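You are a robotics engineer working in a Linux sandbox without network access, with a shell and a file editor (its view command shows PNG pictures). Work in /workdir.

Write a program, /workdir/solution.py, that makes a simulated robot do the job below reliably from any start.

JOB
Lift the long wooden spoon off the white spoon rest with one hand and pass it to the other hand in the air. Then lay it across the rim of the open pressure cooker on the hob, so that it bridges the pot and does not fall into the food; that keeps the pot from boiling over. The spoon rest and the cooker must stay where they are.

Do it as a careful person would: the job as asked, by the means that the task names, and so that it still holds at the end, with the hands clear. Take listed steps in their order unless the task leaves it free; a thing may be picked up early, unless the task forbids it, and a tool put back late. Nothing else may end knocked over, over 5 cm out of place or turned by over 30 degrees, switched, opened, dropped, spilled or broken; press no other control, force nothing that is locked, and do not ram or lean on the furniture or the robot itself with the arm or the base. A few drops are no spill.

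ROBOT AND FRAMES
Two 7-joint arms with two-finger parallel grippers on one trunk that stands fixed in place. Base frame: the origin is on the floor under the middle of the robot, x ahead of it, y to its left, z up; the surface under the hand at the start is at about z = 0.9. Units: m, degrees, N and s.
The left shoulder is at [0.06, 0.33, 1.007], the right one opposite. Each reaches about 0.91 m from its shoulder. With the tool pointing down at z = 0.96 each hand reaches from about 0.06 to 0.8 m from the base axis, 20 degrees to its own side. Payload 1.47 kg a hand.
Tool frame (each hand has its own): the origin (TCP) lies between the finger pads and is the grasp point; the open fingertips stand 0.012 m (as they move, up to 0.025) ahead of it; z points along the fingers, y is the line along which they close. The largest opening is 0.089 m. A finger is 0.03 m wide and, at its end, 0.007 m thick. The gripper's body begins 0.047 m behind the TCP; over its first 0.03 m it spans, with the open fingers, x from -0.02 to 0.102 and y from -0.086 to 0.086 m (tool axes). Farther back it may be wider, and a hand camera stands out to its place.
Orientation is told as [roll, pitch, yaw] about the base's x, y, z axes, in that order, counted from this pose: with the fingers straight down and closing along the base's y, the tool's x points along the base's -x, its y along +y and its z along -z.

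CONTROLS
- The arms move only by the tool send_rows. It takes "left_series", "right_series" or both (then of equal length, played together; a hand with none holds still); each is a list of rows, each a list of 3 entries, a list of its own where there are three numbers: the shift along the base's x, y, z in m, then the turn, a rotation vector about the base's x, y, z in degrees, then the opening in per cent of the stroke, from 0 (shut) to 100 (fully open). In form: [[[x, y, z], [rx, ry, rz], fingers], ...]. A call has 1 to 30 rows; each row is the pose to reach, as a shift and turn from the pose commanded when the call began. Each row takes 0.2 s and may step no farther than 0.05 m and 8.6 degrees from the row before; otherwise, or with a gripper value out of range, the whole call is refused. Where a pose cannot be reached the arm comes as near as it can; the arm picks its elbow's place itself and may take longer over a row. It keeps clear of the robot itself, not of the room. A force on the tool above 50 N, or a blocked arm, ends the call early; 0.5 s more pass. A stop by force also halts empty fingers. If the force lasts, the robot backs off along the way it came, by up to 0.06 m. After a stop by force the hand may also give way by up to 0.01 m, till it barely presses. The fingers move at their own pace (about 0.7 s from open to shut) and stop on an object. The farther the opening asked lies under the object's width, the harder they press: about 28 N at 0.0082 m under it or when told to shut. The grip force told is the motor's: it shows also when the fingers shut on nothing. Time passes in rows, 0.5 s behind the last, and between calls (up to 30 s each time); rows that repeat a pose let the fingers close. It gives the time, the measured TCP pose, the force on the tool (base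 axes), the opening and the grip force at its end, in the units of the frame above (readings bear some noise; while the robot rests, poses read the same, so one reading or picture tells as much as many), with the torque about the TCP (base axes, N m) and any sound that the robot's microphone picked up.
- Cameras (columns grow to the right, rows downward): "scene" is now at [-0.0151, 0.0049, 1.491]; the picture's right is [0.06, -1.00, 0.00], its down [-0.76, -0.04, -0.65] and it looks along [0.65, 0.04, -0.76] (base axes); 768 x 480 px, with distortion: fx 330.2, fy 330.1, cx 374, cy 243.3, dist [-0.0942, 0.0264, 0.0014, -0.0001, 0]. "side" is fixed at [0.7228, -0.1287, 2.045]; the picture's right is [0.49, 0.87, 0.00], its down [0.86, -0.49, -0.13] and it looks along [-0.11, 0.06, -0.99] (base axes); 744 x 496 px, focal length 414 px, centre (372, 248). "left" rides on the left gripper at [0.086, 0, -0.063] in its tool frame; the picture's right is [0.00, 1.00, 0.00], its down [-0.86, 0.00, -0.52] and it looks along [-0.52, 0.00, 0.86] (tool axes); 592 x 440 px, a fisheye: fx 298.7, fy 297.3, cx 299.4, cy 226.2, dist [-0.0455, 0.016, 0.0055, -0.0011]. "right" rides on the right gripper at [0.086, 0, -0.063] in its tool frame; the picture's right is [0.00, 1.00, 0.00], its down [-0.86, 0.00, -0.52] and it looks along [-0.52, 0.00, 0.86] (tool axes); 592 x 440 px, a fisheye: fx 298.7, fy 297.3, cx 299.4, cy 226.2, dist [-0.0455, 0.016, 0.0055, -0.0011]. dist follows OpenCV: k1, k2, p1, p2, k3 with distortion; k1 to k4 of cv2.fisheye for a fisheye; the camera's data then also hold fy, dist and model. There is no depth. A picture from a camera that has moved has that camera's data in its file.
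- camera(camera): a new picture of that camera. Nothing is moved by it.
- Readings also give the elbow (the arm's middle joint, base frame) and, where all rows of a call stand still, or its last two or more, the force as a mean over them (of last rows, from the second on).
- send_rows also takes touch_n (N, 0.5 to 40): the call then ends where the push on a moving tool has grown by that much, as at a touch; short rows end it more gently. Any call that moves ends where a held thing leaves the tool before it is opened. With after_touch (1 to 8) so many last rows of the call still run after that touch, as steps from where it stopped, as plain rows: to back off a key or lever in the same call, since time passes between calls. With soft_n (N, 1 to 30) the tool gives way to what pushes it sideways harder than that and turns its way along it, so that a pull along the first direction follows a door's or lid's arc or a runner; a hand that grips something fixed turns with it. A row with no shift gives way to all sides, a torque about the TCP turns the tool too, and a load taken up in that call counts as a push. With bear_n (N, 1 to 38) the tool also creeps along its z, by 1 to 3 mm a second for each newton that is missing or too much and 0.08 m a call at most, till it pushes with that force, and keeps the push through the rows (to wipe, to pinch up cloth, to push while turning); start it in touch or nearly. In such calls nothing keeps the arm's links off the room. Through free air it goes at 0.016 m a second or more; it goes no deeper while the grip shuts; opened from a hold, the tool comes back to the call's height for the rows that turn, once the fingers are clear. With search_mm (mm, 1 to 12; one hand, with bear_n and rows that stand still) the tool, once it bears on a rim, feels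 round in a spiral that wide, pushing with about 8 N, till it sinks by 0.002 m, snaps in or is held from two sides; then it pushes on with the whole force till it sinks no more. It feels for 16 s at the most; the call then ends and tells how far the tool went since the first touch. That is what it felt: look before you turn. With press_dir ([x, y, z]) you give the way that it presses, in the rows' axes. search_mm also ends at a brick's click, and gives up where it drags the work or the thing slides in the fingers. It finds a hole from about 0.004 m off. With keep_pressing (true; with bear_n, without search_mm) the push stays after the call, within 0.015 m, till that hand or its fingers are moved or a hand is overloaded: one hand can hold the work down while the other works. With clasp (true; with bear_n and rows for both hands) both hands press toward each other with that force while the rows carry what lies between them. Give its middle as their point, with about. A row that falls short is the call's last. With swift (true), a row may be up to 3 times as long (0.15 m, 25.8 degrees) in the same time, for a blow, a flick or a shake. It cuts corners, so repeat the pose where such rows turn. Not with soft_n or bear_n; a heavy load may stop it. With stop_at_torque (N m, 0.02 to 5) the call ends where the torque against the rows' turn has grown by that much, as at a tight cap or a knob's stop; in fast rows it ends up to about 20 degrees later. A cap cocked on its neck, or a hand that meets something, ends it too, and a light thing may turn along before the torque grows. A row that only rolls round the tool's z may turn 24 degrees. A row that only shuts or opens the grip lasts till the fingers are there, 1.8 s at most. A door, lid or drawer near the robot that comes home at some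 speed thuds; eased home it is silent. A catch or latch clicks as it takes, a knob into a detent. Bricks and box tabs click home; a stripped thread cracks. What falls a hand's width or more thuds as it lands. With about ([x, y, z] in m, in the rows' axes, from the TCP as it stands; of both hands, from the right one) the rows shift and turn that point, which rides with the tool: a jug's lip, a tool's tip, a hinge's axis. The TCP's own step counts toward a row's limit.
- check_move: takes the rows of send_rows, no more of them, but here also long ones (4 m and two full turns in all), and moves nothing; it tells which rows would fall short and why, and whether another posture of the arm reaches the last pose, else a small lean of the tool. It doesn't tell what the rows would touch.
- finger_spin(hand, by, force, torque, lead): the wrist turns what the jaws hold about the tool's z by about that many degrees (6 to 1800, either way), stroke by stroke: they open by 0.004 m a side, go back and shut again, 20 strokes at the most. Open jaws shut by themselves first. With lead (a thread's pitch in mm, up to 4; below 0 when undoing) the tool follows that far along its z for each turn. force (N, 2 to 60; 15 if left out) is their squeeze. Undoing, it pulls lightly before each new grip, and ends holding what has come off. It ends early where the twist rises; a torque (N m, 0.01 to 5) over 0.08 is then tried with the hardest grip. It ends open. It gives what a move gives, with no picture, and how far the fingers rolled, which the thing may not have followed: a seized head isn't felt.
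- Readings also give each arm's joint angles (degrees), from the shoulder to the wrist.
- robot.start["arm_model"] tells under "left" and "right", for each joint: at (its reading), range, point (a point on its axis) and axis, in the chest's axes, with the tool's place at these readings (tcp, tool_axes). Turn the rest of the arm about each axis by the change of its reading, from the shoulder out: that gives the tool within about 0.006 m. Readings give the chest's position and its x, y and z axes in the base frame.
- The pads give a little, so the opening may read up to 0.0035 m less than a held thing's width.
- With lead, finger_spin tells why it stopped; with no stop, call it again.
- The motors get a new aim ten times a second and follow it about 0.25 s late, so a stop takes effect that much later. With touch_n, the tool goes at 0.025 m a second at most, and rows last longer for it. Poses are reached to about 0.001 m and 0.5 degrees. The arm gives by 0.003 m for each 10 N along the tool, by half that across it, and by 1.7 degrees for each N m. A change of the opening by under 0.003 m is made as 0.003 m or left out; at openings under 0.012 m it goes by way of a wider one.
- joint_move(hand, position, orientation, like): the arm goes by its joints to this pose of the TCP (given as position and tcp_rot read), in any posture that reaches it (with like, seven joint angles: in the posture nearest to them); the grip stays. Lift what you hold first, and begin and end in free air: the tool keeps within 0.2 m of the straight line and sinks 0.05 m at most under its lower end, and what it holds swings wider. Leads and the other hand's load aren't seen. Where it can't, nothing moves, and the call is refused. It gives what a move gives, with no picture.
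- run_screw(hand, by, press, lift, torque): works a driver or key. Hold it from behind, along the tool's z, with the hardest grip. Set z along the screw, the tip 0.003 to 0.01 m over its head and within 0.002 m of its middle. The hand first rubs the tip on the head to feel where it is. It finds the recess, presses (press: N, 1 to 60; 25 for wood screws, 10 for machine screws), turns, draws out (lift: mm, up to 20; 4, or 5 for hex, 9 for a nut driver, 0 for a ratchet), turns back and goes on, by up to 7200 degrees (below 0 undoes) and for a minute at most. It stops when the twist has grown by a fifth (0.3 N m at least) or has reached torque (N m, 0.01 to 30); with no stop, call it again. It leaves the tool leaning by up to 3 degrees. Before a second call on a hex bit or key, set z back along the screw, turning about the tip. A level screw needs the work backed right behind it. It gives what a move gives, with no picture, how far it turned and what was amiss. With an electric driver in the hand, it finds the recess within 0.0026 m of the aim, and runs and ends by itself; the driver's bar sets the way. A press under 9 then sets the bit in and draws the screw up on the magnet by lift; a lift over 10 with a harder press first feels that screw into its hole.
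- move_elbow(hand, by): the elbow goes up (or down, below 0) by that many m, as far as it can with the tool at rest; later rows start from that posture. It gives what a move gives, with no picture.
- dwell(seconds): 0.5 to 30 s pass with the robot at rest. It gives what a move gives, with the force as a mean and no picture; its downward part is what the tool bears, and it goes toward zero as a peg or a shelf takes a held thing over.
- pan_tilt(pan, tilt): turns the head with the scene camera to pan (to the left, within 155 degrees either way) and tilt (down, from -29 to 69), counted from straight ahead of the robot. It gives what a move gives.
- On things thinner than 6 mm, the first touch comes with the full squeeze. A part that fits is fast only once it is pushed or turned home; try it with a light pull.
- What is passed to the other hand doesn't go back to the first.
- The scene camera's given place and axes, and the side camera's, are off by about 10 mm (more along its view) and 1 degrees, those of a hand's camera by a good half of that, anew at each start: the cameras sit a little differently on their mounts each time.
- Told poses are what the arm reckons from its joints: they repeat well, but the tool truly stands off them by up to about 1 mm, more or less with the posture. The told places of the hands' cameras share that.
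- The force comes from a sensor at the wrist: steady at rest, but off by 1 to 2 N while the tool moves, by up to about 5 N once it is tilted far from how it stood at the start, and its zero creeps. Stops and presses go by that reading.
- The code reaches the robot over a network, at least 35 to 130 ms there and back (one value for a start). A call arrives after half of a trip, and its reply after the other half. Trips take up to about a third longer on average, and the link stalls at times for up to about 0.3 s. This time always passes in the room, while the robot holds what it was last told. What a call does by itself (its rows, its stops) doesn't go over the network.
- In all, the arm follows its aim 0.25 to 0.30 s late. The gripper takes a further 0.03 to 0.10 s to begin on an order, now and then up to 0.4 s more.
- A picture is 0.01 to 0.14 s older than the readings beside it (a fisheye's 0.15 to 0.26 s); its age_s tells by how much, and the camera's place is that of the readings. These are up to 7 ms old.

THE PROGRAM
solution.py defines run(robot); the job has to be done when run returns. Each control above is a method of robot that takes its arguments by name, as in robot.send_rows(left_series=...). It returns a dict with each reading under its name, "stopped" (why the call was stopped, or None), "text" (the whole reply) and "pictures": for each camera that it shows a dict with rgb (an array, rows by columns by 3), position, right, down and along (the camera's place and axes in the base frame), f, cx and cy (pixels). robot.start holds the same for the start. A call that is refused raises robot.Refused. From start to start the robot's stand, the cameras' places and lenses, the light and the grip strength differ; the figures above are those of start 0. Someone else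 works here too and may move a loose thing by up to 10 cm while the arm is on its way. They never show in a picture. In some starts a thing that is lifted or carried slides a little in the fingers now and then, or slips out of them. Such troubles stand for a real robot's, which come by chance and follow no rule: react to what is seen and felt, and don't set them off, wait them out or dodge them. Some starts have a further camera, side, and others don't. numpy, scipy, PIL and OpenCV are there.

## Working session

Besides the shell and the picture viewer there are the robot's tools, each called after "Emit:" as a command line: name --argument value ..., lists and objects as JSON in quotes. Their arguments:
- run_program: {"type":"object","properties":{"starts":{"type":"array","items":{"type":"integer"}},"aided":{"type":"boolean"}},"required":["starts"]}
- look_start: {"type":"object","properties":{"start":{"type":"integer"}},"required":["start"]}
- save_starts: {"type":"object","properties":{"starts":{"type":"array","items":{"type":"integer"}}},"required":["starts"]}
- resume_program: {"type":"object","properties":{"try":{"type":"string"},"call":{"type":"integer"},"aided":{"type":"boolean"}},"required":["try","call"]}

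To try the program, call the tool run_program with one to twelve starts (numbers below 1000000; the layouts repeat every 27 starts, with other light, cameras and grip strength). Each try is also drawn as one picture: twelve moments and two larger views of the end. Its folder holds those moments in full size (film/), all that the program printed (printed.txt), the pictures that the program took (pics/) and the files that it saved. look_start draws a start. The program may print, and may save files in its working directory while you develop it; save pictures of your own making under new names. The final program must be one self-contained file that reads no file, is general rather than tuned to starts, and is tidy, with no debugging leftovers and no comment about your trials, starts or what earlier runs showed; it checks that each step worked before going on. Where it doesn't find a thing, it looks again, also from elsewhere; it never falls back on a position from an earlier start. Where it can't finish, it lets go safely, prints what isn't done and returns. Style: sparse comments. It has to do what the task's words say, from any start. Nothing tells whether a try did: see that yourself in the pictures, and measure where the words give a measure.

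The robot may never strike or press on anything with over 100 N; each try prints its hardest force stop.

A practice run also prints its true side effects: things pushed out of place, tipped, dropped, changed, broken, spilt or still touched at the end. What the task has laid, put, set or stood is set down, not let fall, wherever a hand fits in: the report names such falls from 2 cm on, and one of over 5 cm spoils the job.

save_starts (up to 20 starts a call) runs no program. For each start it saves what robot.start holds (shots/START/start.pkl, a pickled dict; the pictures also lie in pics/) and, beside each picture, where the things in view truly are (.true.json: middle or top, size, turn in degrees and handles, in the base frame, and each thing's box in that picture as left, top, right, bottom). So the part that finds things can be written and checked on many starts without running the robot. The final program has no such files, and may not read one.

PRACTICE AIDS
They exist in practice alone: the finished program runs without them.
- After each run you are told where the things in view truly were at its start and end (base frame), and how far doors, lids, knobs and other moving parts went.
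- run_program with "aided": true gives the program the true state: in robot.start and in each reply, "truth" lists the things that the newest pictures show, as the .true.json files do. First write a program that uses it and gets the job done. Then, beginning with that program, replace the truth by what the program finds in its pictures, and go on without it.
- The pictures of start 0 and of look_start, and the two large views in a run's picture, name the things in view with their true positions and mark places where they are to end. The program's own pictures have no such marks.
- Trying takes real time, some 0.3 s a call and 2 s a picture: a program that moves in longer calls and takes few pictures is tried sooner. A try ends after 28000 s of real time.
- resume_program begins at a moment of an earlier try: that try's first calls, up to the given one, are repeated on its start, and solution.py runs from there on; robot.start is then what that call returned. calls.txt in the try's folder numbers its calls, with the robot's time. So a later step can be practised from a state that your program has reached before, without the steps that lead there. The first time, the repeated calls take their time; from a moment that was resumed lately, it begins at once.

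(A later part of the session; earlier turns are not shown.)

```bash
cd /workdir && wc -l vision.py motion.py devtail.py && cat vision.py
```

```text
  321 vision.py
  502 motion.py
   43 devtail.py
  866 total
"""Lift the wooden spoon with the left hand, pass it to the right, lay it across the cooker."""
from collections import namedtuple

import cv2
import numpy as np
from scipy.interpolate import PchipInterpolator
from scipy.ndimage import gaussian_filter1d, map_coordinates
from scipy.spatial.transform import Rotation

UP = np.array([0.0, 0.0, 1.0])
COUNTER_Z = 0.9
CELL = 0.004

SHOULDERS = {"left": np.array([0.06, 0.33, 1.007]), "right": np.array([0.06, -0.33, 1.007])}
# Azimuths that the camera's side of a hand can face within the wrist's range.
FACING = {"left": (-190, 158), "right": (-135, 192)}
OPEN, SHUT = 40, 0

# Spoon frame: origin at the handle's end, x toward the bowl, z out of the bowl.
SPOON_LENGTH = 0.306
HANDLE_RADIUS = 0.007
# Cross-sections in mm: x, half width, height of the widest line, thickness over and under it.
SPOON_SECTIONS = np.array([
    [0, 0.5, 0, 0.5, 0.5], [2, 4.7, 0, 4, 4], [7, 6.5, 0, 5.8, 6], [40, 6.7, 0, 5.8, 6],
    [90, 5.9, 0.5, 5.5, 5.4], [150, 5.3, 1.5, 5.3, 5], [180, 6.6, 3, 5.2, 5], [200, 10.1, 4, 4, 6.2],
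    [220, 17, 5, 2.4, 9.4], [240, 23.3, 5.2, 1.4, 12.8], [262, 25.5, 5.2, 0.8, 15], [284, 22.4, 5.2, 0.8, 13.5],
    [298, 15, 5.2, 0.8, 9], [304, 7.8, 5.2, 0.8, 4], [306, 0.5, 5.2, 0.5, 0.5]])

RIM_RADIUS = 0.096
RIM_OVER_COUNTER = 0.135

# Edges of a finger's outline in mm, tool frame, y from the pad's face: from, to, outward.
FINGER_EDGES = np.array([
    [[15, 2.8, 23.5], [15, 6.8, 23.5], [1, 0, 1]],
    [[11, 0, 23], [-11, 0, 23], [0, -1, 0]],
    [[-14.5, 0, 19], [-14.5, 0, -6], [0, -1, 0]],
    [[15, 7.4, 22], [15, 7.4, 10], [0, 1, 0]],
    [[7.5, 14.1, 11], [7.5, 14.1, -1], [0, 1, 0]]])

Pose = namedtuple("Pose", "p R")


class Fit(namedtuple("Fit", "pose matched shown")):
    """A fitted pose and, per view, the shares of the outline that match and that are in the picture."""

    @property
    def quality(self):
        return self.matched.sum() / max(self.shown.sum(), 0.3)


class Trouble(Exception):
    pass


def turn(rotvec):
    return Rotation.from_rotvec(rotvec).as_matrix()


def unit(v):
    return v / np.maximum(np.linalg.norm(v, axis=-1, keepdims=True), 1e-12)


def heading(azimuth):
    return np.array([np.cos(np.radians(azimuth)), np.sin(np.radians(azimuth)), 0.0])


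def azimuth_of(v):
    return np.degrees(np.arctan2(v[1], v[0]))


def compose(a, b):
    return Pose(a.p + a.R @ b.p, a.R @ b.R)


def inverse(a):
    return Pose(-a.R.T @ a.p, a.R.T)


def shifted(a, by):
    return Pose(a.p + by, a.R)


def turned(a, rotvec, about):
    rotation = turn(rotvec)
    return Pose(about + rotation @ (a.p - about), rotation @ a.R)


def along(spoon, x):
    return spoon.p + x * spoon.R[:, 0]


def level_spoon(middle, azimuth, roll=0.0):
    return Pose(middle - heading(azimuth) * SPOON_LENGTH / 2, turn(UP * np.radians(azimuth)) @ turn([roll, 0, 0]))


# ---------------------------------------------------------------- seeing

class View:
    """A picture, its camera (corrected by the mount's error) and its colour cues."""

    def __init__(self, picture, mount=np.zeros(6)):
        axes = np.column_stack([picture["right"], picture["down"], picture["along"]])
        self.told = Pose(np.asarray(picture["position"], float), axes)
        self.camera = self.mounted(mount)
        self.focal = np.array([picture["f"], picture.get("fy", picture["f"])])
        self.centre = np.array([picture["cx"], picture["cy"]])
        self.dist = np.asarray(picture.get("dist", np.zeros(5)), float)
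        self.fisheye = picture.get("model") == "fisheye"
        r, g, b = cv2.split(cv2.GaussianBlur(np.asarray(picture["rgb"], np.float32), (0, 0), 0.7))
        light = r + g + b + 30
        self.cues = {
            "wood": np.clip((r - 1.6 * g + 0.6 * b) / light / 0.2, 0, 1.3),
            "yellow": np.clip((np.minimum(r, g) - b - 0.3 * abs(r - g)) / light / 0.16, 0, 1.3),
            "dark": 1 - np.sqrt(light / 200)}

    def mounted(self, mount):
        return compose(self.told, Pose(mount[:3], turn(mount[3:6])))

    def project(self, points, camera=None):
        camera = camera or self.camera
        x, y, z = np.moveaxis((points - camera.p) @ camera.R, -1, 0)
        k = self.dist
        if self.fisheye:
            r = np.hypot(x, y) + 1e-12
            t = np.minimum(np.arctan2(r, z), 1.6)
            s = t * np.polyval([k[3], k[2], k[1], k[0], 1], t * t) / r
            u, v = s * x, s * y
        else:
            z = np.maximum(z, 0.4 * np.hypot(x, y) + 1e-9)
            x, y = x / z, y / z
            q = x * x + y * y
            s = np.polyval([k[4], k[1], k[0], 1], q)
            u = s * x + 2 * k[2] * x * y + k[3] * (q + 2 * x * x)
            v = s * y + 2 * k[3] * x * y + k[2] * (q + 2 * y * y)
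        return np.stack([u, v], -1) * self.focal + self.centre

    def shows(self, pixels):
        inside = np.all((pixels > 3) & (pixels < np.array(self.cues["dark"].shape[::-1]) - 4), -1)
        if self.fisheye:
            inside &= np.linalg.norm((pixels - self.centre) / self.focal, axis=-1) < 0.97
        return inside

    def sample(self, cue, pixels):
        return map_coordinates(self.cues[cue], [pixels[..., 1], pixels[..., 0]], order=1, mode="nearest")

    def edges(self, cue, points, outward, reach, camera=None):
        """Where the cue drops across a model's outline: pixels, their normals, found, shown."""
        pixels = self.project(points, camera)
        step = self.project(points + 1e-4 * outward, camera) - pixels
        normals = unit(step)
        span = np.clip(np.linalg.norm(step, axis=1) * reach / 1e-4, 2.5, 60)
        offsets = np.arange(-np.ceil(span.max()) - 3, span.max() + 3.5, 0.5)
        profile = self.sample(cue, pixels[:, None] + offsets[:, None] * normals[:, None])
        drop = -2 * gaussian_filter1d(profile, 2.0, axis=1, order=1)
        near = np.clip(1.5 - (offsets / span[:, None]) ** 2, 0, None) * (abs(offsets) <= span[:, None])
        rows = np.arange(len(points))
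        best = np.clip(np.argmax(drop * near, 1), 1, len(offsets) - 2)
        a, b, c = (drop[rows, best + i] for i in (-1, 0, 1))
        offset = offsets[best] + 0.5 * np.clip((a - c) / np.minimum(2 * (a - 2 * b + c), -1e-9), -1, 1)
        shown = self.shows(pixels)
        return pixels + offset[:, None] * normals, normals, shown & (b > 0.05), shown

    def top_view(self, cue, z):
        """The cue laid onto a level plane, and the plane's points."""
        xs, ys = np.arange(0.1, 1.1, CELL), np.arange(-0.75, 0.75, CELL)
        points = np.stack(np.meshgrid(xs, ys, [z], indexing="ij"), -1)[:, :, 0]
        pixels = self.project(points)
        return (np.minimum(self.sample(cue, pixels), 1) * self.shows(pixels)).astype(np.float32), points


def calibrate(view, tool, opening):
    """The error of a hand camera's mount, from where it shows its own fingers; None if unclear."""
    share = np.linspace(0, 1, 8)[:, None]
    points, outward = [], []
    for side in ([1, 1, 1], [1, -1, 1]):
        for start, end, out in FINGER_EDGES:
            line = tool.p + (((start + share * (end - start)) / 1000 + [0, opening / 2, 0]) * side) @ tool.R.T
            normal = unit(np.cross(line - view.camera.p, line[-1] - line[0]))
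            points.append(line)
            outward.append(normal * np.sign(normal @ tool.R @ (out * side))[:, None])
    points, outward = np.concatenate(points), np.concatenate(outward)

    across, depth = np.arange(-0.02, 0.0201, 0.001), np.arange(-0.027, 0.0271, 0.003)
    shifts = np.stack(np.meshgrid(across, across, depth), -1).reshape(-1, 3)
    moved = points[1::3] - (shifts @ view.told.R.T)[:, None]
    inner, outer = (view.sample("dark", view.project(moved + d * outward[1::3], view.told)) for d in (-0.001, 0.001))
    mount = np.r_[shifts[np.argmax(np.minimum(inner - outer, 0.5).mean(1))], 0, 0, 0, 0]

    spread = np.array([0.006, 0.006, 0.009, 0.006, 0.006, 0.006, 1.0])
    for reach in (0.002, 0.001, 0.001):
        pixels, normals, found, _ = view.edges("dark", points, outward, reach, view.mounted(mount))

        def misses(m):
            return ((view.project(points, view.mounted(m)) - pixels) * normals).sum(1)[found] + m[6]

        mount = refine(misses, mount, spread, 1.0, 1.0)
    return mount if (abs(misses(mount)) < 1).sum() > 0.75 * len(points) else None


def refine(misses, values, spread, outlier, noise):
    """Robust least squares; spread tells how far from zero each value is expected."""
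    for _ in range(4):
        now = misses(values)
        slopes = np.column_stack([(misses(values + 1e-3 * d) - now) / 1e-3 for d in np.diag(spread)])
        weighted = slopes.T / (1 + (now / outlier) ** 2) / noise ** 2
        values = values - spread * np.linalg.solve(
            weighted @ slopes + np.eye(len(values)), weighted @ now + values / spread)
    return values


def fit_outline(views, cue, outline, place, spread, reach):
    """Fit place(values) to the edges in all views; each view may be blurred and a little off."""
    count = len(spread)
    spread = np.r_[spread, [0.4, 1.2, 1.2] * len(views)]
    values = np.zeros(len(spread))
    for reach in np.geomspace(reach, 0.002, 6):
        pose, seen = place(values[:count]), []
        for view in views:
            points, outward = outline(pose.R.T @ (view.camera.p - pose.p))
            seen.append((points, *view.edges(cue, pose.p + points @ pose.R.T, outward @ pose.R.T, reach)))

        def misses(v):
            at = place(v[:count])
            return [((view.project(at.p + points @ at.R.T) + own[1:] - pixels) * normals).sum(1)[found] + own[0]
                    for view, own, (points, pixels, normals, found, _) in zip(views, v[count:].reshape(-1, 3), seen)]

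        values = refine(lambda v: np.concatenate(misses(v)), values, spread, 500 * reach, 3.0)
    matched = np.array([(abs(m) < 1.8).sum() / max(len(s[0]), 1) for m, s in zip(misses(values), seen)])
    return Fit(place(values[:count]), matched, np.array([s[-1].mean() for s in seen]))


def spoon_surface():
    ends = 1 - np.cos(np.linspace(0, np.pi / 2, 9))
    x = np.r_[10 * ends[::2], np.linspace(15, 275, 53), 306 - 26 * ends[::-1]]
    width, waist, over, under = PchipInterpolator(SPOON_SECTIONS[:, 0], SPOON_SECTIONS[:, 1:])(x).T[:, :, None]
    angle = np.linspace(0, 2 * np.pi, 32, endpoint=False)
    z = waist + np.where(np.sin(angle) > 0, over, under) * np.sin(angle)
    points = np.stack([x[:, None] + 0 * z, width * np.cos(angle), z], -1) / 1000
    return points, unit(np.cross(np.roll(points, -1, 1) - np.roll(points, 1, 1), np.gradient(points, axis=0)))


SPOON_POINTS, SPOON_NORMALS = spoon_surface()


def spoon_outline(eye):
    """Points and normals of the spoon's surface where it turns away from the eye."""
    facing = ((SPOON_POINTS - eye) * SPOON_NORMALS).sum(-1)
    following = np.roll(facing, -1, 1)
    edge = facing * following < 0
    share = (facing[edge] / (facing[edge] - following[edge]))[:, None]
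    points, normals = ((1 - share) * a[edge] + share * np.roll(a, -1, 1)[edge] for a in (SPOON_POINTS, SPOON_NORMALS))
    return points, unit(normals)


def rim_outline(_eye):
    outward = np.array([heading(a) for a in range(0, 360, 3)])
    return RIM_RADIUS * outward, outward


def fit_spoon(views, guess, spread, reach, pivot=SPOON_LENGTH / 2, across=None):
    """Spread: shifts along, across and over the spoon, then turns about these axes at the pivot."""
    axis, centre = guess.R[:, 0], along(guess, pivot)
    across = unit(np.cross(UP, axis)) if across is None else across
    frame = np.column_stack([axis, across, np.cross(axis, across)])

    def place(v):
        return shifted(turned(guess, frame @ v[3:], centre), frame @ v[:3])

    return fit_outline(views, "wood", spoon_outline, place, spread, reach)


def fit_rim(views, guess, spread, reach):
    return fit_outline(views, "yellow", rim_outline, lambda v: Pose(guess + v, np.eye(3)), spread, reach)


def best_places(view, cue, z, stencils, count):
    """The places on a level plane where a stencil fits best, with that stencil's index."""
    plan, points = view.top_view(cue, z)
    scores = np.array([cv2.filter2D(plan, -1, s, borderType=cv2.BORDER_CONSTANT) for s in stencils])
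    top = scores.max(0)
    for _ in range(count):
        cell = np.unravel_index(np.argmax(top), top.shape)
        if top[cell] > 0.1:
            yield points[cell], int(np.argmax(scores[:, cell[0], cell[1]]))
        top[np.linalg.norm(points - points[cell], axis=-1) < 0.05] = 0


def stencil(inside, around):
    return (inside / inside.sum() - around / around.sum()).astype(np.float32)


def spoon_stencil(azimuth):
    x, y = np.tensordot(turn(UP * np.radians(azimuth))[:2, :2].T, np.mgrid[-44:45, -44:45] * CELL, 1)
    width = np.interp(x + SPOON_LENGTH / 2, *(SPOON_SECTIONS[1:-1, :2].T / 1000))
    outside = np.maximum(abs(y) - width, abs(x) - SPOON_LENGTH / 2)
    return stencil((outside < 0) / np.sqrt(width), (outside > 0.005) & (outside < 0.018))


def find_spoon(view, heights):
    """The best fit of the spoon anywhere in a picture, or None."""
    azimuths = range(0, 360, 5)
    stencils = [spoon_stencil(a) for a in azimuths]
    fits = []
    for z in heights:
        for middle, index in best_places(view, "wood", z, stencils, 2):
            for roll in (0, np.pi):
                guess = level_spoon(middle, azimuths[index], roll)
                fits.append(fit_spoon([view], guess, [0.03, 0.03, 0.02, 0.1, 0.15, 0.2], 0.02))
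            if fits[-2].matched[0] > 0.9:
                break
    best = max(fits, key=lambda f: f.matched[0] + 0.01 * f.pose.R[2, 2], default=None)
    return best if best and best.matched[0] > 0.6 and best.quality > 0.7 else None


def find_rim(view, z):
    """The middle of the cooker's rim anywhere in a picture, or None."""
    radius = np.hypot(*np.mgrid[-32:33, -32:33]) * CELL / RIM_RADIUS
    disc = stencil(radius < 1, (radius > 1.05) & (radius < 1.3))
    fits = [fit_rim([view], middle, [0.03, 0.03, 0.01], 0.02) for middle, _ in best_places(view, "yellow", z, [disc], 6)]
    best = max(fits, key=lambda f: f.matched[0], default=None)
    return best.pose.p if best and best.matched[0] > 0.6 else None
```

```bash
cd /workdir && cat motion.py; cat devtail.py
```

```text
# ---------------------------------------------------------------- geometry of grasps

def tool_axes(facing, lean):
    """The camera's side faces that way; with a lean (degrees) the fingers point that way too."""
    y = unit(np.cross(facing, UP))
    return np.column_stack([facing, y, np.cross(facing, y)]) @ turn([0, np.radians(lean), 0])


def grasp_pose(spoon, x, side, lean, depth=0.009):
    """The tool round the handle at x, its camera toward the bowl (side 1) or the handle's end (-1)."""
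    axes = tool_axes(side * spoon.R[:, 0], lean)
    return Pose(along(spoon, x) - depth * axes[:, 2], axes)


def backed_off(tool, by):
    return shifted(tool, -by * tool.R[:, 2])


def looking_at(point, azimuth, lean, distance):
    """The tool pose that shows a point in the hand's picture, clear of the fingers."""
    axes = tool_axes(heading(azimuth), lean)
    return Pose(point - axes @ (np.array([0.086, 0, -0.063]) + distance * np.array([-0.48, 0, 0.877])), axes)


def grip_of(held):
    """Where the tool's z crosses a held spoon: (x on the spoon, depth along the fingers)."""
    x = -held.p[0] / held.R[0, 0]
    return x, along(held, x)[2]


def facing_of(hand, tool):
    least = sum(FACING[hand]) / 2 - 180
    return (azimuth_of(np.cross(UP, tool.R[:, 1])) - least) % 360 + least


def in_reach(hand, tool):
    wrist = tool.R.T @ (backed_off(tool, 0.247).p - SHOULDERS[hand])
    low, high = FACING[hand]
    return np.hypot(wrist[2], np.hypot(*wrist[:2]) - 0.076) < 0.63 and low <= facing_of(hand, tool) <= high


def within_reach(hand, tool):
    """The pose, drawn toward the shoulder and turned as far as the arm needs."""
    facing, (low, high) = facing_of(hand, tool), FACING[hand]
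    tool = turned(tool, UP * np.radians(np.clip(facing, low + 1, high - 1) - facing), tool.p)
    for _ in range(40):
        if in_reach(hand, tool):
            break
        tool = shifted(tool, 0.01 * unit((SHOULDERS[hand] - tool.p) * [1, 1, 0]))
    return tool


def carrying(held, middle, azimuth):
    """The tool pose that puts a held spoon level, with its bowl as flat as a small roll allows."""
    roll = np.arctan2(-held.R[2, 1], -held.R[2, 2])
    roll -= np.clip((roll + np.pi / 2) % np.pi - np.pi / 2, -0.17, 0.17)
    return compose(level_spoon(middle, azimuth, roll), inverse(held))


def clears_cooker(tool, rim):
    fingers = np.mgrid[-0.015:0.015:3j, -0.03:0.03:3j, -0.02:0.024:3j]
    knuckles = np.mgrid[-0.02:0.02:3j, -0.07:0.07:7j, -0.07:-0.035:2j]
    body = np.mgrid[-0.04:0.105:7j, -0.03:0.03:3j, -0.15:-0.05:4j]
    points = tool.p - rim + np.hstack([g.reshape(3, -1) for g in (fingers, knuckles, body)]).T @ tool.R.T
    return not np.any((abs(np.hypot(points[:, 0], points[:, 1]) - RIM_RADIUS - 0.004) < 0.02) & (points[:, 2] < 0.008))


def rim_gaps(spoon, rim):
    """How high the spoon is over the rim at both crossings; None unless it spans it with room to spare."""
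    axis, offset = spoon.R[:, 0], rim - spoon.p
    level = np.hypot(*axis[:2])
    aside = np.cross(axis, offset)[2] / level
    if abs(aside) > RIM_RADIUS / 2:
        return None
    crossings = (offset[:2] @ axis[:2] / level + np.array([-1, 1]) * np.sqrt(RIM_RADIUS ** 2 - aside ** 2)) / level
    if crossings[0] < 0.025 or crossings[1] > SPOON_LENGTH - 0.025:
        return None
    return crossings * axis[2] - offset[2] - HANDLE_RADIUS


# ---------------------------------------------------------------- moving

class Rig:
    """The robot, with moves to absolute poses and calibrated views."""

    def __init__(self, robot):
        self.robot = robot
        self.state = robot.start
        self.fingers = {"left": OPEN, "right": OPEN}
        self.mounts = {}

    def tool(self, hand):
        rotation = Rotation.from_euler("xyz", self.state[f"{hand}_tcp_rot"], degrees=True).as_matrix()
        return Pose(np.array(self.state[f"{hand}_position"]), rotation @ np.diag([-1.0, 1.0, -1.0]))

    def width(self, hand):
        return self.state[f"{hand}_grip_width"]

    def holds(self, hand):
        return self.fingers[hand] == SHUT and self.width(hand) > 0.006

    def look(self, camera):
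        picture = self.robot.camera(camera=camera)["pictures"][camera]
        return View(picture, self.mounts.get(camera, np.zeros(6)))

    def send(self, rows, **options):
        self.state = self.robot.send_rows(**{f"{hand}_series": r for hand, r in rows.items()}, **options)
        return self.state["stopped"]

    def grip(self, hand, opening):
        self.fingers[hand] = opening
        self.send({hand: [[[0, 0, 0], [0, 0, 0], opening]] * 2})

    def way(self, hand, goal):
        """The shift, the turn about z within the wrist's range and the remaining tilt to a goal."""
        start = self.tool(hand)
        yaw = UP * np.radians(facing_of(hand, goal) - facing_of(hand, start))
        return goal.p - start.p, yaw, Rotation.from_matrix(turn(-yaw) @ goal.R @ start.R.T).as_rotvec()

    def travel(self, goals, step, **options):
        ways = {hand: self.way(hand, goal) for hand, goal in goals.items()}
        count = 1 + int(max(max(np.linalg.norm(shift) / step, np.linalg.norm(yaw + tilt) / np.radians(8))
                            for shift, yaw, tilt in ways.values()))
        holders = [hand for hand in self.fingers if self.holds(hand)]
        for first in range(0, count, 30):
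            shares = np.arange(first, min(first + 30, count) + 1) / count
            rows = {}
            for hand, (shift, yaw, tilt) in ways.items():
                turns = Rotation.from_rotvec(np.outer(shares, yaw)) * Rotation.from_rotvec(np.outer(shares, tilt))
                rows[hand] = [[(shift * (share - shares[0])).tolist(), rotvec.tolist(), self.fingers[hand]]
                              for share, rotvec in zip(shares, (turns * turns[0].inv()).as_rotvec(degrees=True))][1:]
            stopped = self.send(rows, **options)
            if stopped:
                break
        if stopped and holders:
            self.state = self.robot.dwell(seconds=0.5)
        for hand in holders:
            if not self.holds(hand):
                raise Trouble(f"the spoon slipped out of the {hand} hand")
        return stopped

    def move(self, step=0.035, **goals):
        stopped = self.travel(goals, step)
        if stopped:
            raise Trouble(stopped)

    def move_exactly(self, hand, goal, step=0.02):
        self.move(step, **{hand: goal})
        if np.linalg.norm(self.tool(hand).p - goal.p) > 0.005:
            raise Trouble(f"the {hand} hand fell short of its goal")

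    def feel(self, hand, goal, force):
        """Creep toward a goal; tells whether something was touched."""
        return bool(self.travel({hand: goal}, 0.002, touch_n=force))


# ---------------------------------------------------------------- the job

PARKED = {"left": Pose(np.array([0.38, 0.42, 1.2]), tool_axes(heading(90), 0)),
          "right": Pose(np.array([0.38, -0.42, 1.2]), tool_axes(heading(60), 10))}


class Job:
    def __init__(self, robot):
        self.robot = robot
        self.rig = Rig(robot)
        self.rim = None
        self.spoon = None
        self.picked_at = None
        self.held = None
        self.passed = False

    def work(self):
        self.survey()
        for attempts_left in reversed(range(8)):
            try:
                if not self.passed:
                    if not self.rig.holds("left"):
                        self.pick("left")
                    self.hand_over()
                elif not self.rig.holds("right"):
                    self.pick("right")
                self.lay()
                return
            except Trouble as trouble:
                if not attempts_left:
                    raise
                print(f"Trying again: {trouble}.")
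                self.withdraw()

    def views_around(self):
        """Pictures from every camera, then from the head turned other ways."""
        for camera in ("scene", "side", "left", "right"):
            if camera in self.robot.start["pictures"]:
                yield self.rig.look(camera)
        for pan, tilt in ((25, 50), (-25, 50), (0, 42)):
            self.robot.pan_tilt(pan=pan, tilt=tilt)
            yield self.rig.look("scene")

    def search(self, name, find):
        for view in self.views_around():
            found = find(view)
            if found is not None:
                return found
        for hand, y in (("left", 0.2), ("right", -0.15)):
            for x in (0.45, 0.7):
                spot = np.array([x, y, COUNTER_Z])
                self.rig.move(**{hand: within_reach(hand, looking_at(spot, 0, 40, 0.4))})
                found = find(self.rig.look(hand))
                if found is not None:
                    break
            self.rig.move(**{hand: PARKED[hand]})
            if found is not None:
                return found
        raise Trouble(f"the {name} is nowhere to be seen")

    def survey(self):
        """Find spoon and cooker, calibrate the hand cameras over the counter, measure the rim."""
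        rig = self.rig
        rig.move(**{hand: Pose(pose.p, rig.tool(hand).R) for hand, pose in PARKED.items()})
        rig.move(**PARKED)
        self.rim = self.search("cooker", lambda view: find_rim(view, COUNTER_Z + RIM_OVER_COUNTER))
        self.spoon = self.search("spoon", lambda view: find_spoon(view, [COUNTER_Z + 0.015])).pose

        middle = along(self.spoon, SPOON_LENGTH / 2)
        for ahead, height in ((0.02, 0.15), (0.06, 0.13), (-0.03, 0.13), (0.1, 0.15), (-0.07, 0.15)):
            spot = np.array([middle[0] + ahead, middle[1], COUNTER_Z + height])
            rig.move(left=Pose(spot + [0, 0.1, 0], tool_axes(heading(90), 0)),
                     right=Pose(spot - [0, 0.3, 0], tool_axes(heading(90), 35)))
            for hand in sorted(set(PARKED) - set(rig.mounts)):
                mount = calibrate(rig.look(hand), rig.tool(hand), rig.width(hand))
                if mount is not None:
                    rig.mounts[hand] = mount
            if len(rig.mounts) == 2:
                break
        else:
            raise Trouble("a hand camera does not show its fingers clearly")

        for azimuth, lean, distance in ((30, 55, 0.27), (10, 45, 0.23), (45, 50, 0.3)):
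            rig.move(right=within_reach("right", looking_at(self.rim, azimuth, lean, distance)))
            rim = find_rim(rig.look("right"), self.rim[2])
            if rim is not None:
                self.rim = rim
                return
        raise Trouble("the cooker's rim cannot be measured")

    def choose_grasp(self, hand, spoon, view=None):
        """(x, side, lean) of the best grasp that is in reach and clear of the cooker."""
        if hand == "left":
            options = [(x, -1, -3) for x in (0.03, 0.02, 0.042)]
        else:
            options = [(0.024, 1, 12), (0.09, 1, 20), (0.11, 1, 24), (0.13, 1, 28), (0.155, 1, 32),
                       (0.155, -1, 32), (0.135, -1, 36)]

        def clutter(option):
            grasp = grasp_pose(spoon, *option, depth=0)
            tips = np.mgrid[-0.015:0.015:5j, -0.024:0.024:4j, 0:1].reshape(3, -1).T
            return np.mean(view.sample("dark", view.project(grasp.p + tips @ grasp.R.T)) > -0.1) > 0.2

        grasps = {o: grasp_pose(spoon, *o) for o in options}
        usable = [o for o, g in grasps.items() if in_reach(hand, g) and clears_cooker(g, self.rim)]
        if view is None:
            return (usable or options)[0]
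        if not usable:
            raise Trouble(f"the {hand} hand cannot get at the spoon")
        return min(usable, key=clutter)

    def go_over(self, hand, goal):
        """Move an empty hand; a far way leads over the cooker's height."""
        tool = self.rig.tool(hand)
        shift, yaw, _ = self.rig.way(hand, goal)
        if np.hypot(*shift[:2]) > 0.12 or abs(yaw[2]) > 0.6:
            for pose in (tool, goal):
                if pose.p[2] < self.rim[2] + 0.05:
                    self.rig.move(**{hand: shifted(pose, UP * (self.rim[2] + 0.06 - pose.p[2]))})
        self.rig.move(**{hand: goal})

    def inspect(self, hand):
        """Measure the lying spoon from close by; gives the grasp to use."""
        _, side, _ = self.choose_grasp(hand, self.spoon)
        for distance in (0.27, 0.36, 0.3):
            middle = along(self.spoon, SPOON_LENGTH / 2)
            if hand == "left":
                goal = looking_at(along(self.spoon, 0.12), azimuth_of(side * self.spoon.R[:, 0]), 5, distance)
            else:
                goal = looking_at(middle, azimuth_of(middle - SHOULDERS[hand]), 35, distance + 0.04)
            self.go_over(hand, within_reach(hand, goal))
            view = self.rig.look(hand)
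            fit = find_spoon(view, [middle[2]])
            if fit:
                self.spoon = fit.pose
                if fit.shown[0] > 0.97:
                    return self.choose_grasp(hand, self.spoon, view)
        raise Trouble("the spoon is not where it was seen")

    def pick(self, hand):
        rig = self.rig
        if self.spoon is None:
            heights = np.linspace(COUNTER_Z + 0.01, self.rim[2], 3)
            self.spoon = self.search("spoon", lambda view: find_spoon(view, heights)).pose
        option = self.inspect(hand)
        for _ in range(5):
            grasp = grasp_pose(self.spoon, *option)
            self.go_over(hand, shifted(grasp, 0.045 * UP))
            fit = fit_spoon([rig.look(hand)], self.spoon, [0.01, 0.01, 0.001, 0.02, 0.01, 0.1], 0.012, option[0])
            if fit.quality < 0.7:
                option = self.inspect(hand)
                continue
            self.spoon, aimed = fit.pose, grasp
            grasp = grasp_pose(self.spoon, *option)
            if np.linalg.norm(grasp.p - aimed.p) < 0.006:
                break
        else:
            raise Trouble("the hand could not be lined up with the spoon")

        rig.move_exactly(hand, shifted(grasp, 0.024 * UP), 0.01)
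        if rig.feel(hand, grasp, 2.5):
            rig.move(**{hand: shifted(rig.tool(hand), 0.002 * UP)})
        if grip_of(compose(inverse(rig.tool(hand)), self.spoon))[1] > 0.032:
            raise Trouble("the fingers met something above the handle")
        rig.grip(hand, SHUT)
        if not 0.009 < rig.width(hand) < 0.018:
            rig.grip(hand, OPEN)
            raise Trouble("the fingers did not close on the handle")
        self.take_as_held(hand, self.spoon)
        self.picked_at, self.spoon = self.spoon, None
        rig.move(0.012, **{hand: shifted(rig.tool(hand), 0.07 * UP)})

    def take_as_held(self, hand, spoon):
        """Note the spoon's pose in the tool's frame, centred by the jaws."""
        held = compose(inverse(self.rig.tool(hand)), spoon)
        point, axis = along(held, grip_of(held)[0]), held.R[:, 0]
        self.held = shifted(turned(held, np.cross(axis, unit(axis * [1, 0, 1])), point), point * [0, -1, 0])

    def measure_held(self, hand, views=None):
        """See with both hand cameras how the spoon sits in the fingers now; gives its pose."""
        views = views or [self.rig.look("left"), self.rig.look("right")]
        tool = self.rig.tool(hand)
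        expected, pivot = compose(tool, self.held), grip_of(self.held)[0]
        best = None
        for angle in (0, 0.15, -0.15, 0.3, -0.3, 0.5, -0.5, 0.7, -0.7, 1.0, -1.0):
            for slide in (0, 0.025, -0.025):
                guess = turned(shifted(expected, slide * expected.R[:, 0]), angle * tool.R[:, 1], along(expected, pivot))
                fit = fit_spoon(views, guess, [0.02, 0.0007, 0.004, 0.05, 0.2, 0.008], 0.015, pivot - slide, tool.R[:, 1])
                if best is None or fit.matched.sum() > best.matched.sum() + 0.03:
                    best = fit
                if best.quality > 0.85:
                    break
            if best.quality > 0.8:
                break
        if best.quality < 0.55:
            raise Trouble(f"the spoon is not seen in the {hand} hand")
        self.take_as_held(hand, best.pose)
        return best.pose

    def hand_over(self):
        rig = self.rig
        x, y, z = along(self.picked_at, SPOON_LENGTH / 2)
        middle = np.array([np.clip(x, 0.36, max(0.36, self.rim[0] - 0.28)), np.clip(y, 0.05, 0.15), z + 0.09])
        waiting = shifted(backed_off(grasp_pose(level_spoon(middle, -90), 0.155, -1, 38), 0.09), [0, -0.12, 0])
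        rig.move(0.03, left=carrying(self.held, middle, -90), right=shifted(waiting, 0.03 * UP))

        aimed = None
        for _ in range(6):
            spoon = self.measure_held("left")
            taken = grip_of(self.held)[0]
            if taken > 0.06 or not -0.2 < -self.held.R[2, 0] < 0.5 and False:
                self.put_down("left")
                raise Trouble("the spoon sat badly for passing it on")
            if abs(spoon.R[2, 0]) > 0.1:
                rig.move(right=waiting)
                rig.move(0.015, left=carrying(self.held, middle, -90))
                aimed = None
                continue
            grasp = grasp_pose(spoon, max(0.155, taken + 0.115), -1, 38, 0.007)
            if aimed is not None and np.linalg.norm(grasp.p - aimed.p) < 0.008:
                break
            aimed = grasp
            rig.move_exactly("right", backed_off(grasp, 0.055))
        else:
            raise Trouble("the hands could not be lined up")

        rig.move_exactly("right", grasp, 0.014)
        rig.grip("right", SHUT)
        giver = "left" if rig.holds("left") else "right"
        if not 0.009 < rig.width("right") < 0.02 or giver != "left":
            raise Trouble("the hands do not both hold the handle")
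        spoon = self.measure_held("left")
        if not -0.008 < grip_of(compose(inverse(rig.tool("right")), spoon))[1] < 0.018:
            raise Trouble("the handle is not well between the right fingers")
        rig.grip("left", OPEN)
        if not rig.holds("right"):
            raise Trouble("the spoon was lost between the hands")
        self.take_as_held("right", spoon)
        self.passed = True
        rig.move(0.02, left=shifted(rig.tool("left"), 0.1 * UP - 0.1 * spoon.R[:, 0]))

    def laying_pose(self):
        """The tool pose that rests the held spoon on a diameter of the rim."""
        side = np.sign(self.held.R[0, 0])
        lean = -side * np.arcsin(self.held.R[2, 0]) * -1
        outward = azimuth_of(self.rim - SHOULDERS["right"])
        for nearer, more in ((0, 0), (0.012, 0), (0.012, 0.1), (0.02, 0.2), (0.02, 0.35), (0.02, 0.5)):
            for facing in (outward + 20, outward + 10, outward):
                middle = self.rim + HANDLE_RADIUS * UP - nearer * heading(facing)
                tool = carrying(self.held, middle, facing if side > 0 else facing + 180)
                about = along(compose(tool, self.held), grip_of(self.held)[0])
                tool = turned(tool, (np.clip(lean + more, -0.1, 0.9) - lean) * tool.R[:, 1], about)
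                if in_reach("right", shifted(tool, 0.035 * UP)):
                    return tool
        raise Trouble("the cooker is out of reach")

    def hovering(self, tool, gap):
        """That pose, raised till the spoon's lower end clears the rim's height by the gap."""
        spoon = compose(tool, self.held)
        lowest = min(spoon.p[2], along(spoon, SPOON_LENGTH)[2]) - HANDLE_RADIUS
        return shifted(tool, (self.rim[2] + gap - lowest) * UP)

    def watch_cooker(self):
        """Pictures from both hands, with the rim measured anew."""
        views = [self.rig.look("left"), self.rig.look("right")]
        fit = fit_rim(views, self.rim, [0.02, 0.02, 0.002], 0.012)
        for view in views[::-1]:
            if fit.quality < 0.5:
                guess = find_rim(view, self.rim[2])
                fit = fit if guess is None else fit_rim(views, guess, [0.02, 0.02, 0.005], 0.012)
        if fit.quality < 0.5:
            raise Trouble("the cooker's rim is not seen")
        self.rim = fit.pose.p
        return views

    def lay(self):
        rig = self.rig
        raised = self.hovering(rig.tool("right"), 0.04)
        if raised.p[2] > rig.tool("right").p[2]:
            rig.move(0.02, right=raised)
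        watching = within_reach("left", looking_at(self.rim, 128, -35, 0.42))
        rig.move(0.03, right=self.hovering(self.laying_pose(), 0.035), left=watching)
        for _ in range(4):
            self.measure_held("right", self.watch_cooker())
            goal = self.laying_pose()
            shift, yaw, tilt = rig.way("right", goal)
            if np.hypot(*shift[:2]) < 0.01 and np.linalg.norm(yaw + tilt) < 0.1:
                break
            rig.move(0.015, right=self.hovering(goal, 0.035))
        rig.move_exactly("right", self.hovering(goal, 0.012), 0.01)

        for force in (2, 5, 9):
            rig.feel("right", shifted(goal, -0.006 * UP), force)
            spoon = self.measure_held("right", self.watch_cooker())
            gaps = rim_gaps(spoon, self.rim)
            if gaps is None or gaps.max() < 0.005:
                break
        if gaps is None or gaps.max() > 0.012:
            raise Trouble("the spoon did not come to rest on both sides of the rim")

        rig.grip("right", OPEN)
        rig.move(0.012, right=shifted(backed_off(rig.tool("right"), 0.03), 0.025 * UP))
        rig.move(right=within_reach("right", looking_at(self.rim, facing_of("right", goal), 42, 0.27)))
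        fit = fit_spoon(self.watch_cooker(), spoon, [0.02, 0.02, 0.01, 0.15, 0.1, 0.15], 0.02)
        gaps = rim_gaps(fit.pose, self.rim)
        if fit.quality < 0.6 or gaps is None or abs(gaps).max() > 0.012:
            raise Trouble("the spoon does not bridge the cooker")

    def put_down(self, hand):
        """Set the held spoon back where it was taken from."""
        rig = self.rig
        goal = carrying(self.held, along(self.picked_at, SPOON_LENGTH / 2), azimuth_of(self.picked_at.R[:, 0]))
        rig.move(**{other: pose for other, pose in PARKED.items() if other != hand})
        self.go_over(hand, shifted(goal, 0.05 * UP))
        rig.feel(hand, shifted(goal, -0.015 * UP), 4)
        rig.grip(hand, OPEN)

    def withdraw(self):
        """Open and park the hands that need not hold the spoon."""
        rig = self.rig
        self.spoon = None
        keeper = "right" if self.passed or not rig.holds("left") else "left"
        idle = [hand for hand in PARKED if hand != keeper or not rig.holds(hand)]
        for hand in idle:
            if rig.fingers[hand] == SHUT:
                rig.grip(hand, OPEN)
            tool = rig.tool(hand)
            rise = self.rim[2] + 0.08 - tool.p[2]
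            if rise > 0:
                rig.travel({hand: backed_off(tool, min(rise / max(-tool.R[2, 2], 0.5), 0.25))}, 0.02)
        rig.travel({hand: PARKED[hand] for hand in idle}, 0.04)


def run(robot):
    job = Job(robot)
    try:
        job.work()
        print("Done: the spoon was passed from hand to hand and bridges the cooker.")
    except (Trouble, robot.Refused) as trouble:
        print(f"Not done: {trouble}.")
        for hand in PARKED:
            if job.rig.holds(hand):
                job.put_down(hand)
    job.withdraw()


# ======== development wrapper ========
import pickle as _pk, time as _tm, sys as _sy
np.set_printoptions(precision=4, suppress=True, linewidth=200)
def _log(*a): print(*a, file=open('log.txt', 'a'))
def _sp(p): return f"end {p.p} h {along(p,.072)} mid {along(p,.153)} rpy {Rotation.from_matrix(p.R).as_euler('xyz',degrees=True).round(1)}"
def _who(k=2):
    f=_sy._getframe(k);n=[]
    while f:
        if f.f_code.co_name in vars(Job): n.append(f.f_code.co_name)
        f=f.f_back
    return '<'.join(n[:2])
class _Proxy:
    def __init__(s, r): s._r=r; s.start=r.start; s.Refused=r.Refused; s.rec=[('start',{},dict(r.start))]; s.n=0; s.last=r.start
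    def __getattr__(s, name):
        def call(**k):
            who=_who()
            k=_inject(s,name,k,who)
            r=getattr(s._r,name)(**k); s.n+=1; s.rec.append((name,k,dict(r)))
            if name!='camera':
                s.last=r
                t=[t for t in r.get('truth',[]) if t['name']=='wooden spoon']
                _log(s.n,who,name,r['time_s'],*[f"{h[0]} {r[h+'_position']} {r[h+'_tcp_rot']} F{r[h+'_ft_force']} q7 {r[h+'_joint angles'][6]} ez {r[h+'_elbow'][2]}" for h in('left','right') if h+'_series' in k],'w',r['left_grip_width'],r['right_grip_width'],(r['stopped'] or '')[:110],*[f'{a}={r[a]}' for a in r if 'sound' in a or 'hear' in a],*[f"T {x['centre']} {x['yaw']} {x['tilt']} {x['handles'][0]}" for x in t])
            return r
        return call
def _inject(s,name,k,who): return k
def _wrap(name, fmt):
    f=globals()[name]
    def g(*a,**k):
        r=f(*a,**k)
        if _sy._getframe(1).f_code.co_name not in('find_spoon','find_rim','<listcomp>'): _log('     ',_who(),name,None if r is None else fmt(r))
        return r
    globals()[name]=g
_wrap('fit_spoon',lambda r:f"{_sp(r.pose)} {r.matched.round(2)} {r.shown.round(2)} q {r.quality:.2f}")
_wrap('find_spoon',lambda r:f"{_sp(r.pose)} {r.matched.round(2)} {r.shown.round(2)} q {r.quality:.2f}")
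_wrap('fit_rim',lambda r:f"{r.pose.p} {r.matched.round(2)} {r.shown.round(2)} q {r.quality:.2f}")
_wrap('find_rim',str);_wrap('calibrate',str);_wrap('rim_gaps',str)
_run=run
def run(robot):
    p=_Proxy(robot)
    try: _run(p)
    finally: _pk.dump(p.rec,open('rec.pkl','wb'))
```

```bash
cd /workdir && python - <<'E'
s=open('motion.py').read()
s=s.replace("lean = -side * np.arcsin(self.held.R[2, 0]) * -1","lean = side * np.arcsin(self.held.R[2, 0])")
s=s.replace("if taken > 0.06 or not -0.2 < -self.held.R[2, 0] < 0.5 and False:","if taken > 0.06:")
open('motion.py','w').write(s)
E
cat > build.sh <<'E'
cd /workdir; cat vision.py motion.py > core.py; cat core.py devtail.py > solution.py; python -m py_compile solution.py
E
sh build.sh; ls runs
```

```text
003_start0
004_start1
004_start2
004_start3
004_start4
004_start5
004_start6
005_start2
005_start7
```

Emit:
run_program --starts '[0]' --aided true

```text
start 0: the program ran to its end; ended at 59 s after 46 calls; force stops 0; side effects: none; picture: runs/006_start0/film.png
truly, at the start (base frame, m): wooden spoon middle [0.479, 0.139, 0.917], turned -90.0 degrees; pressure cooker middle [0.777, -0.236, 0.989], turned -105.0 degrees; spoon rest middle [0.48, 0.1, 0.914], turned -90.0 degrees; front left burner knob middle [0.681, 0.065, 0.921], turned to 0.0 degrees (shut 0.0, open 165.0); back left burner knob middle [0.681, -0.023, 0.921], turned to 0.0 degrees (shut 0.0, open 165.0)
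truly, at the end (base frame, m): wooden spoon middle [0.801, -0.147, 1.042], turned -146.0 degrees; pressure cooker middle [0.777, -0.236, 0.989], turned -105.0 degrees; whistle weight middle [0.5, -0.57, 0.973], turned -90.0 degrees; kitchen scale tare button middle [0.404, 0.595, 0.919], slid to -0.0 (shut 0.0, open 0.002); pressure cooker lid middle [0.5, -0.656, 0.938], turned -90.0 degrees; kitchen scale middle [0.49, 0.65, 0.909], turned -90.0 degrees; milk pan middle [0.725, 0.41, 0.949], turned 82.0 degrees
truly, parts that move: front left burner knob turns from 0 (shut) to 165 (open) degrees: 0 at the start, 0 to 0 on the way, 0 at the end; back left burner knob turns from 0 (shut) to 165 (open) degrees: 0 at the start, 0 to 0 on the way, 0 at the end; kitchen scale tare button slides from 0 (shut) to 2 (open) mm: -0 at the start, -0 to -0 on the way, -0 at the end; front right burner knob turns from 0 (shut) to 165 (open) degrees: 0 at the start, 0 to 0 on the way, 0 at the end; back right burner knob turns from 0 (shut) to 165 (open) degrees: 0 at the start, 0 to 0 on the way, 0 at the end; top pan unit pan drawer slides from 0 (shut) to 475 (open) mm: 0 at the start, 0 to 0 on the way, 0 at the end; top drawer unit drawer slides from 0 (shut) to 475 (open) mm: 0 at the start, 0 to 0 on the way, 0 at the end; store unit drawer slides from 0 (shut) to 475 (open) mm: 0 at the start, 0 to 0 on the way, 0 at the end
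Done: the spoon was passed from hand to hand and bridges the cooker.
```

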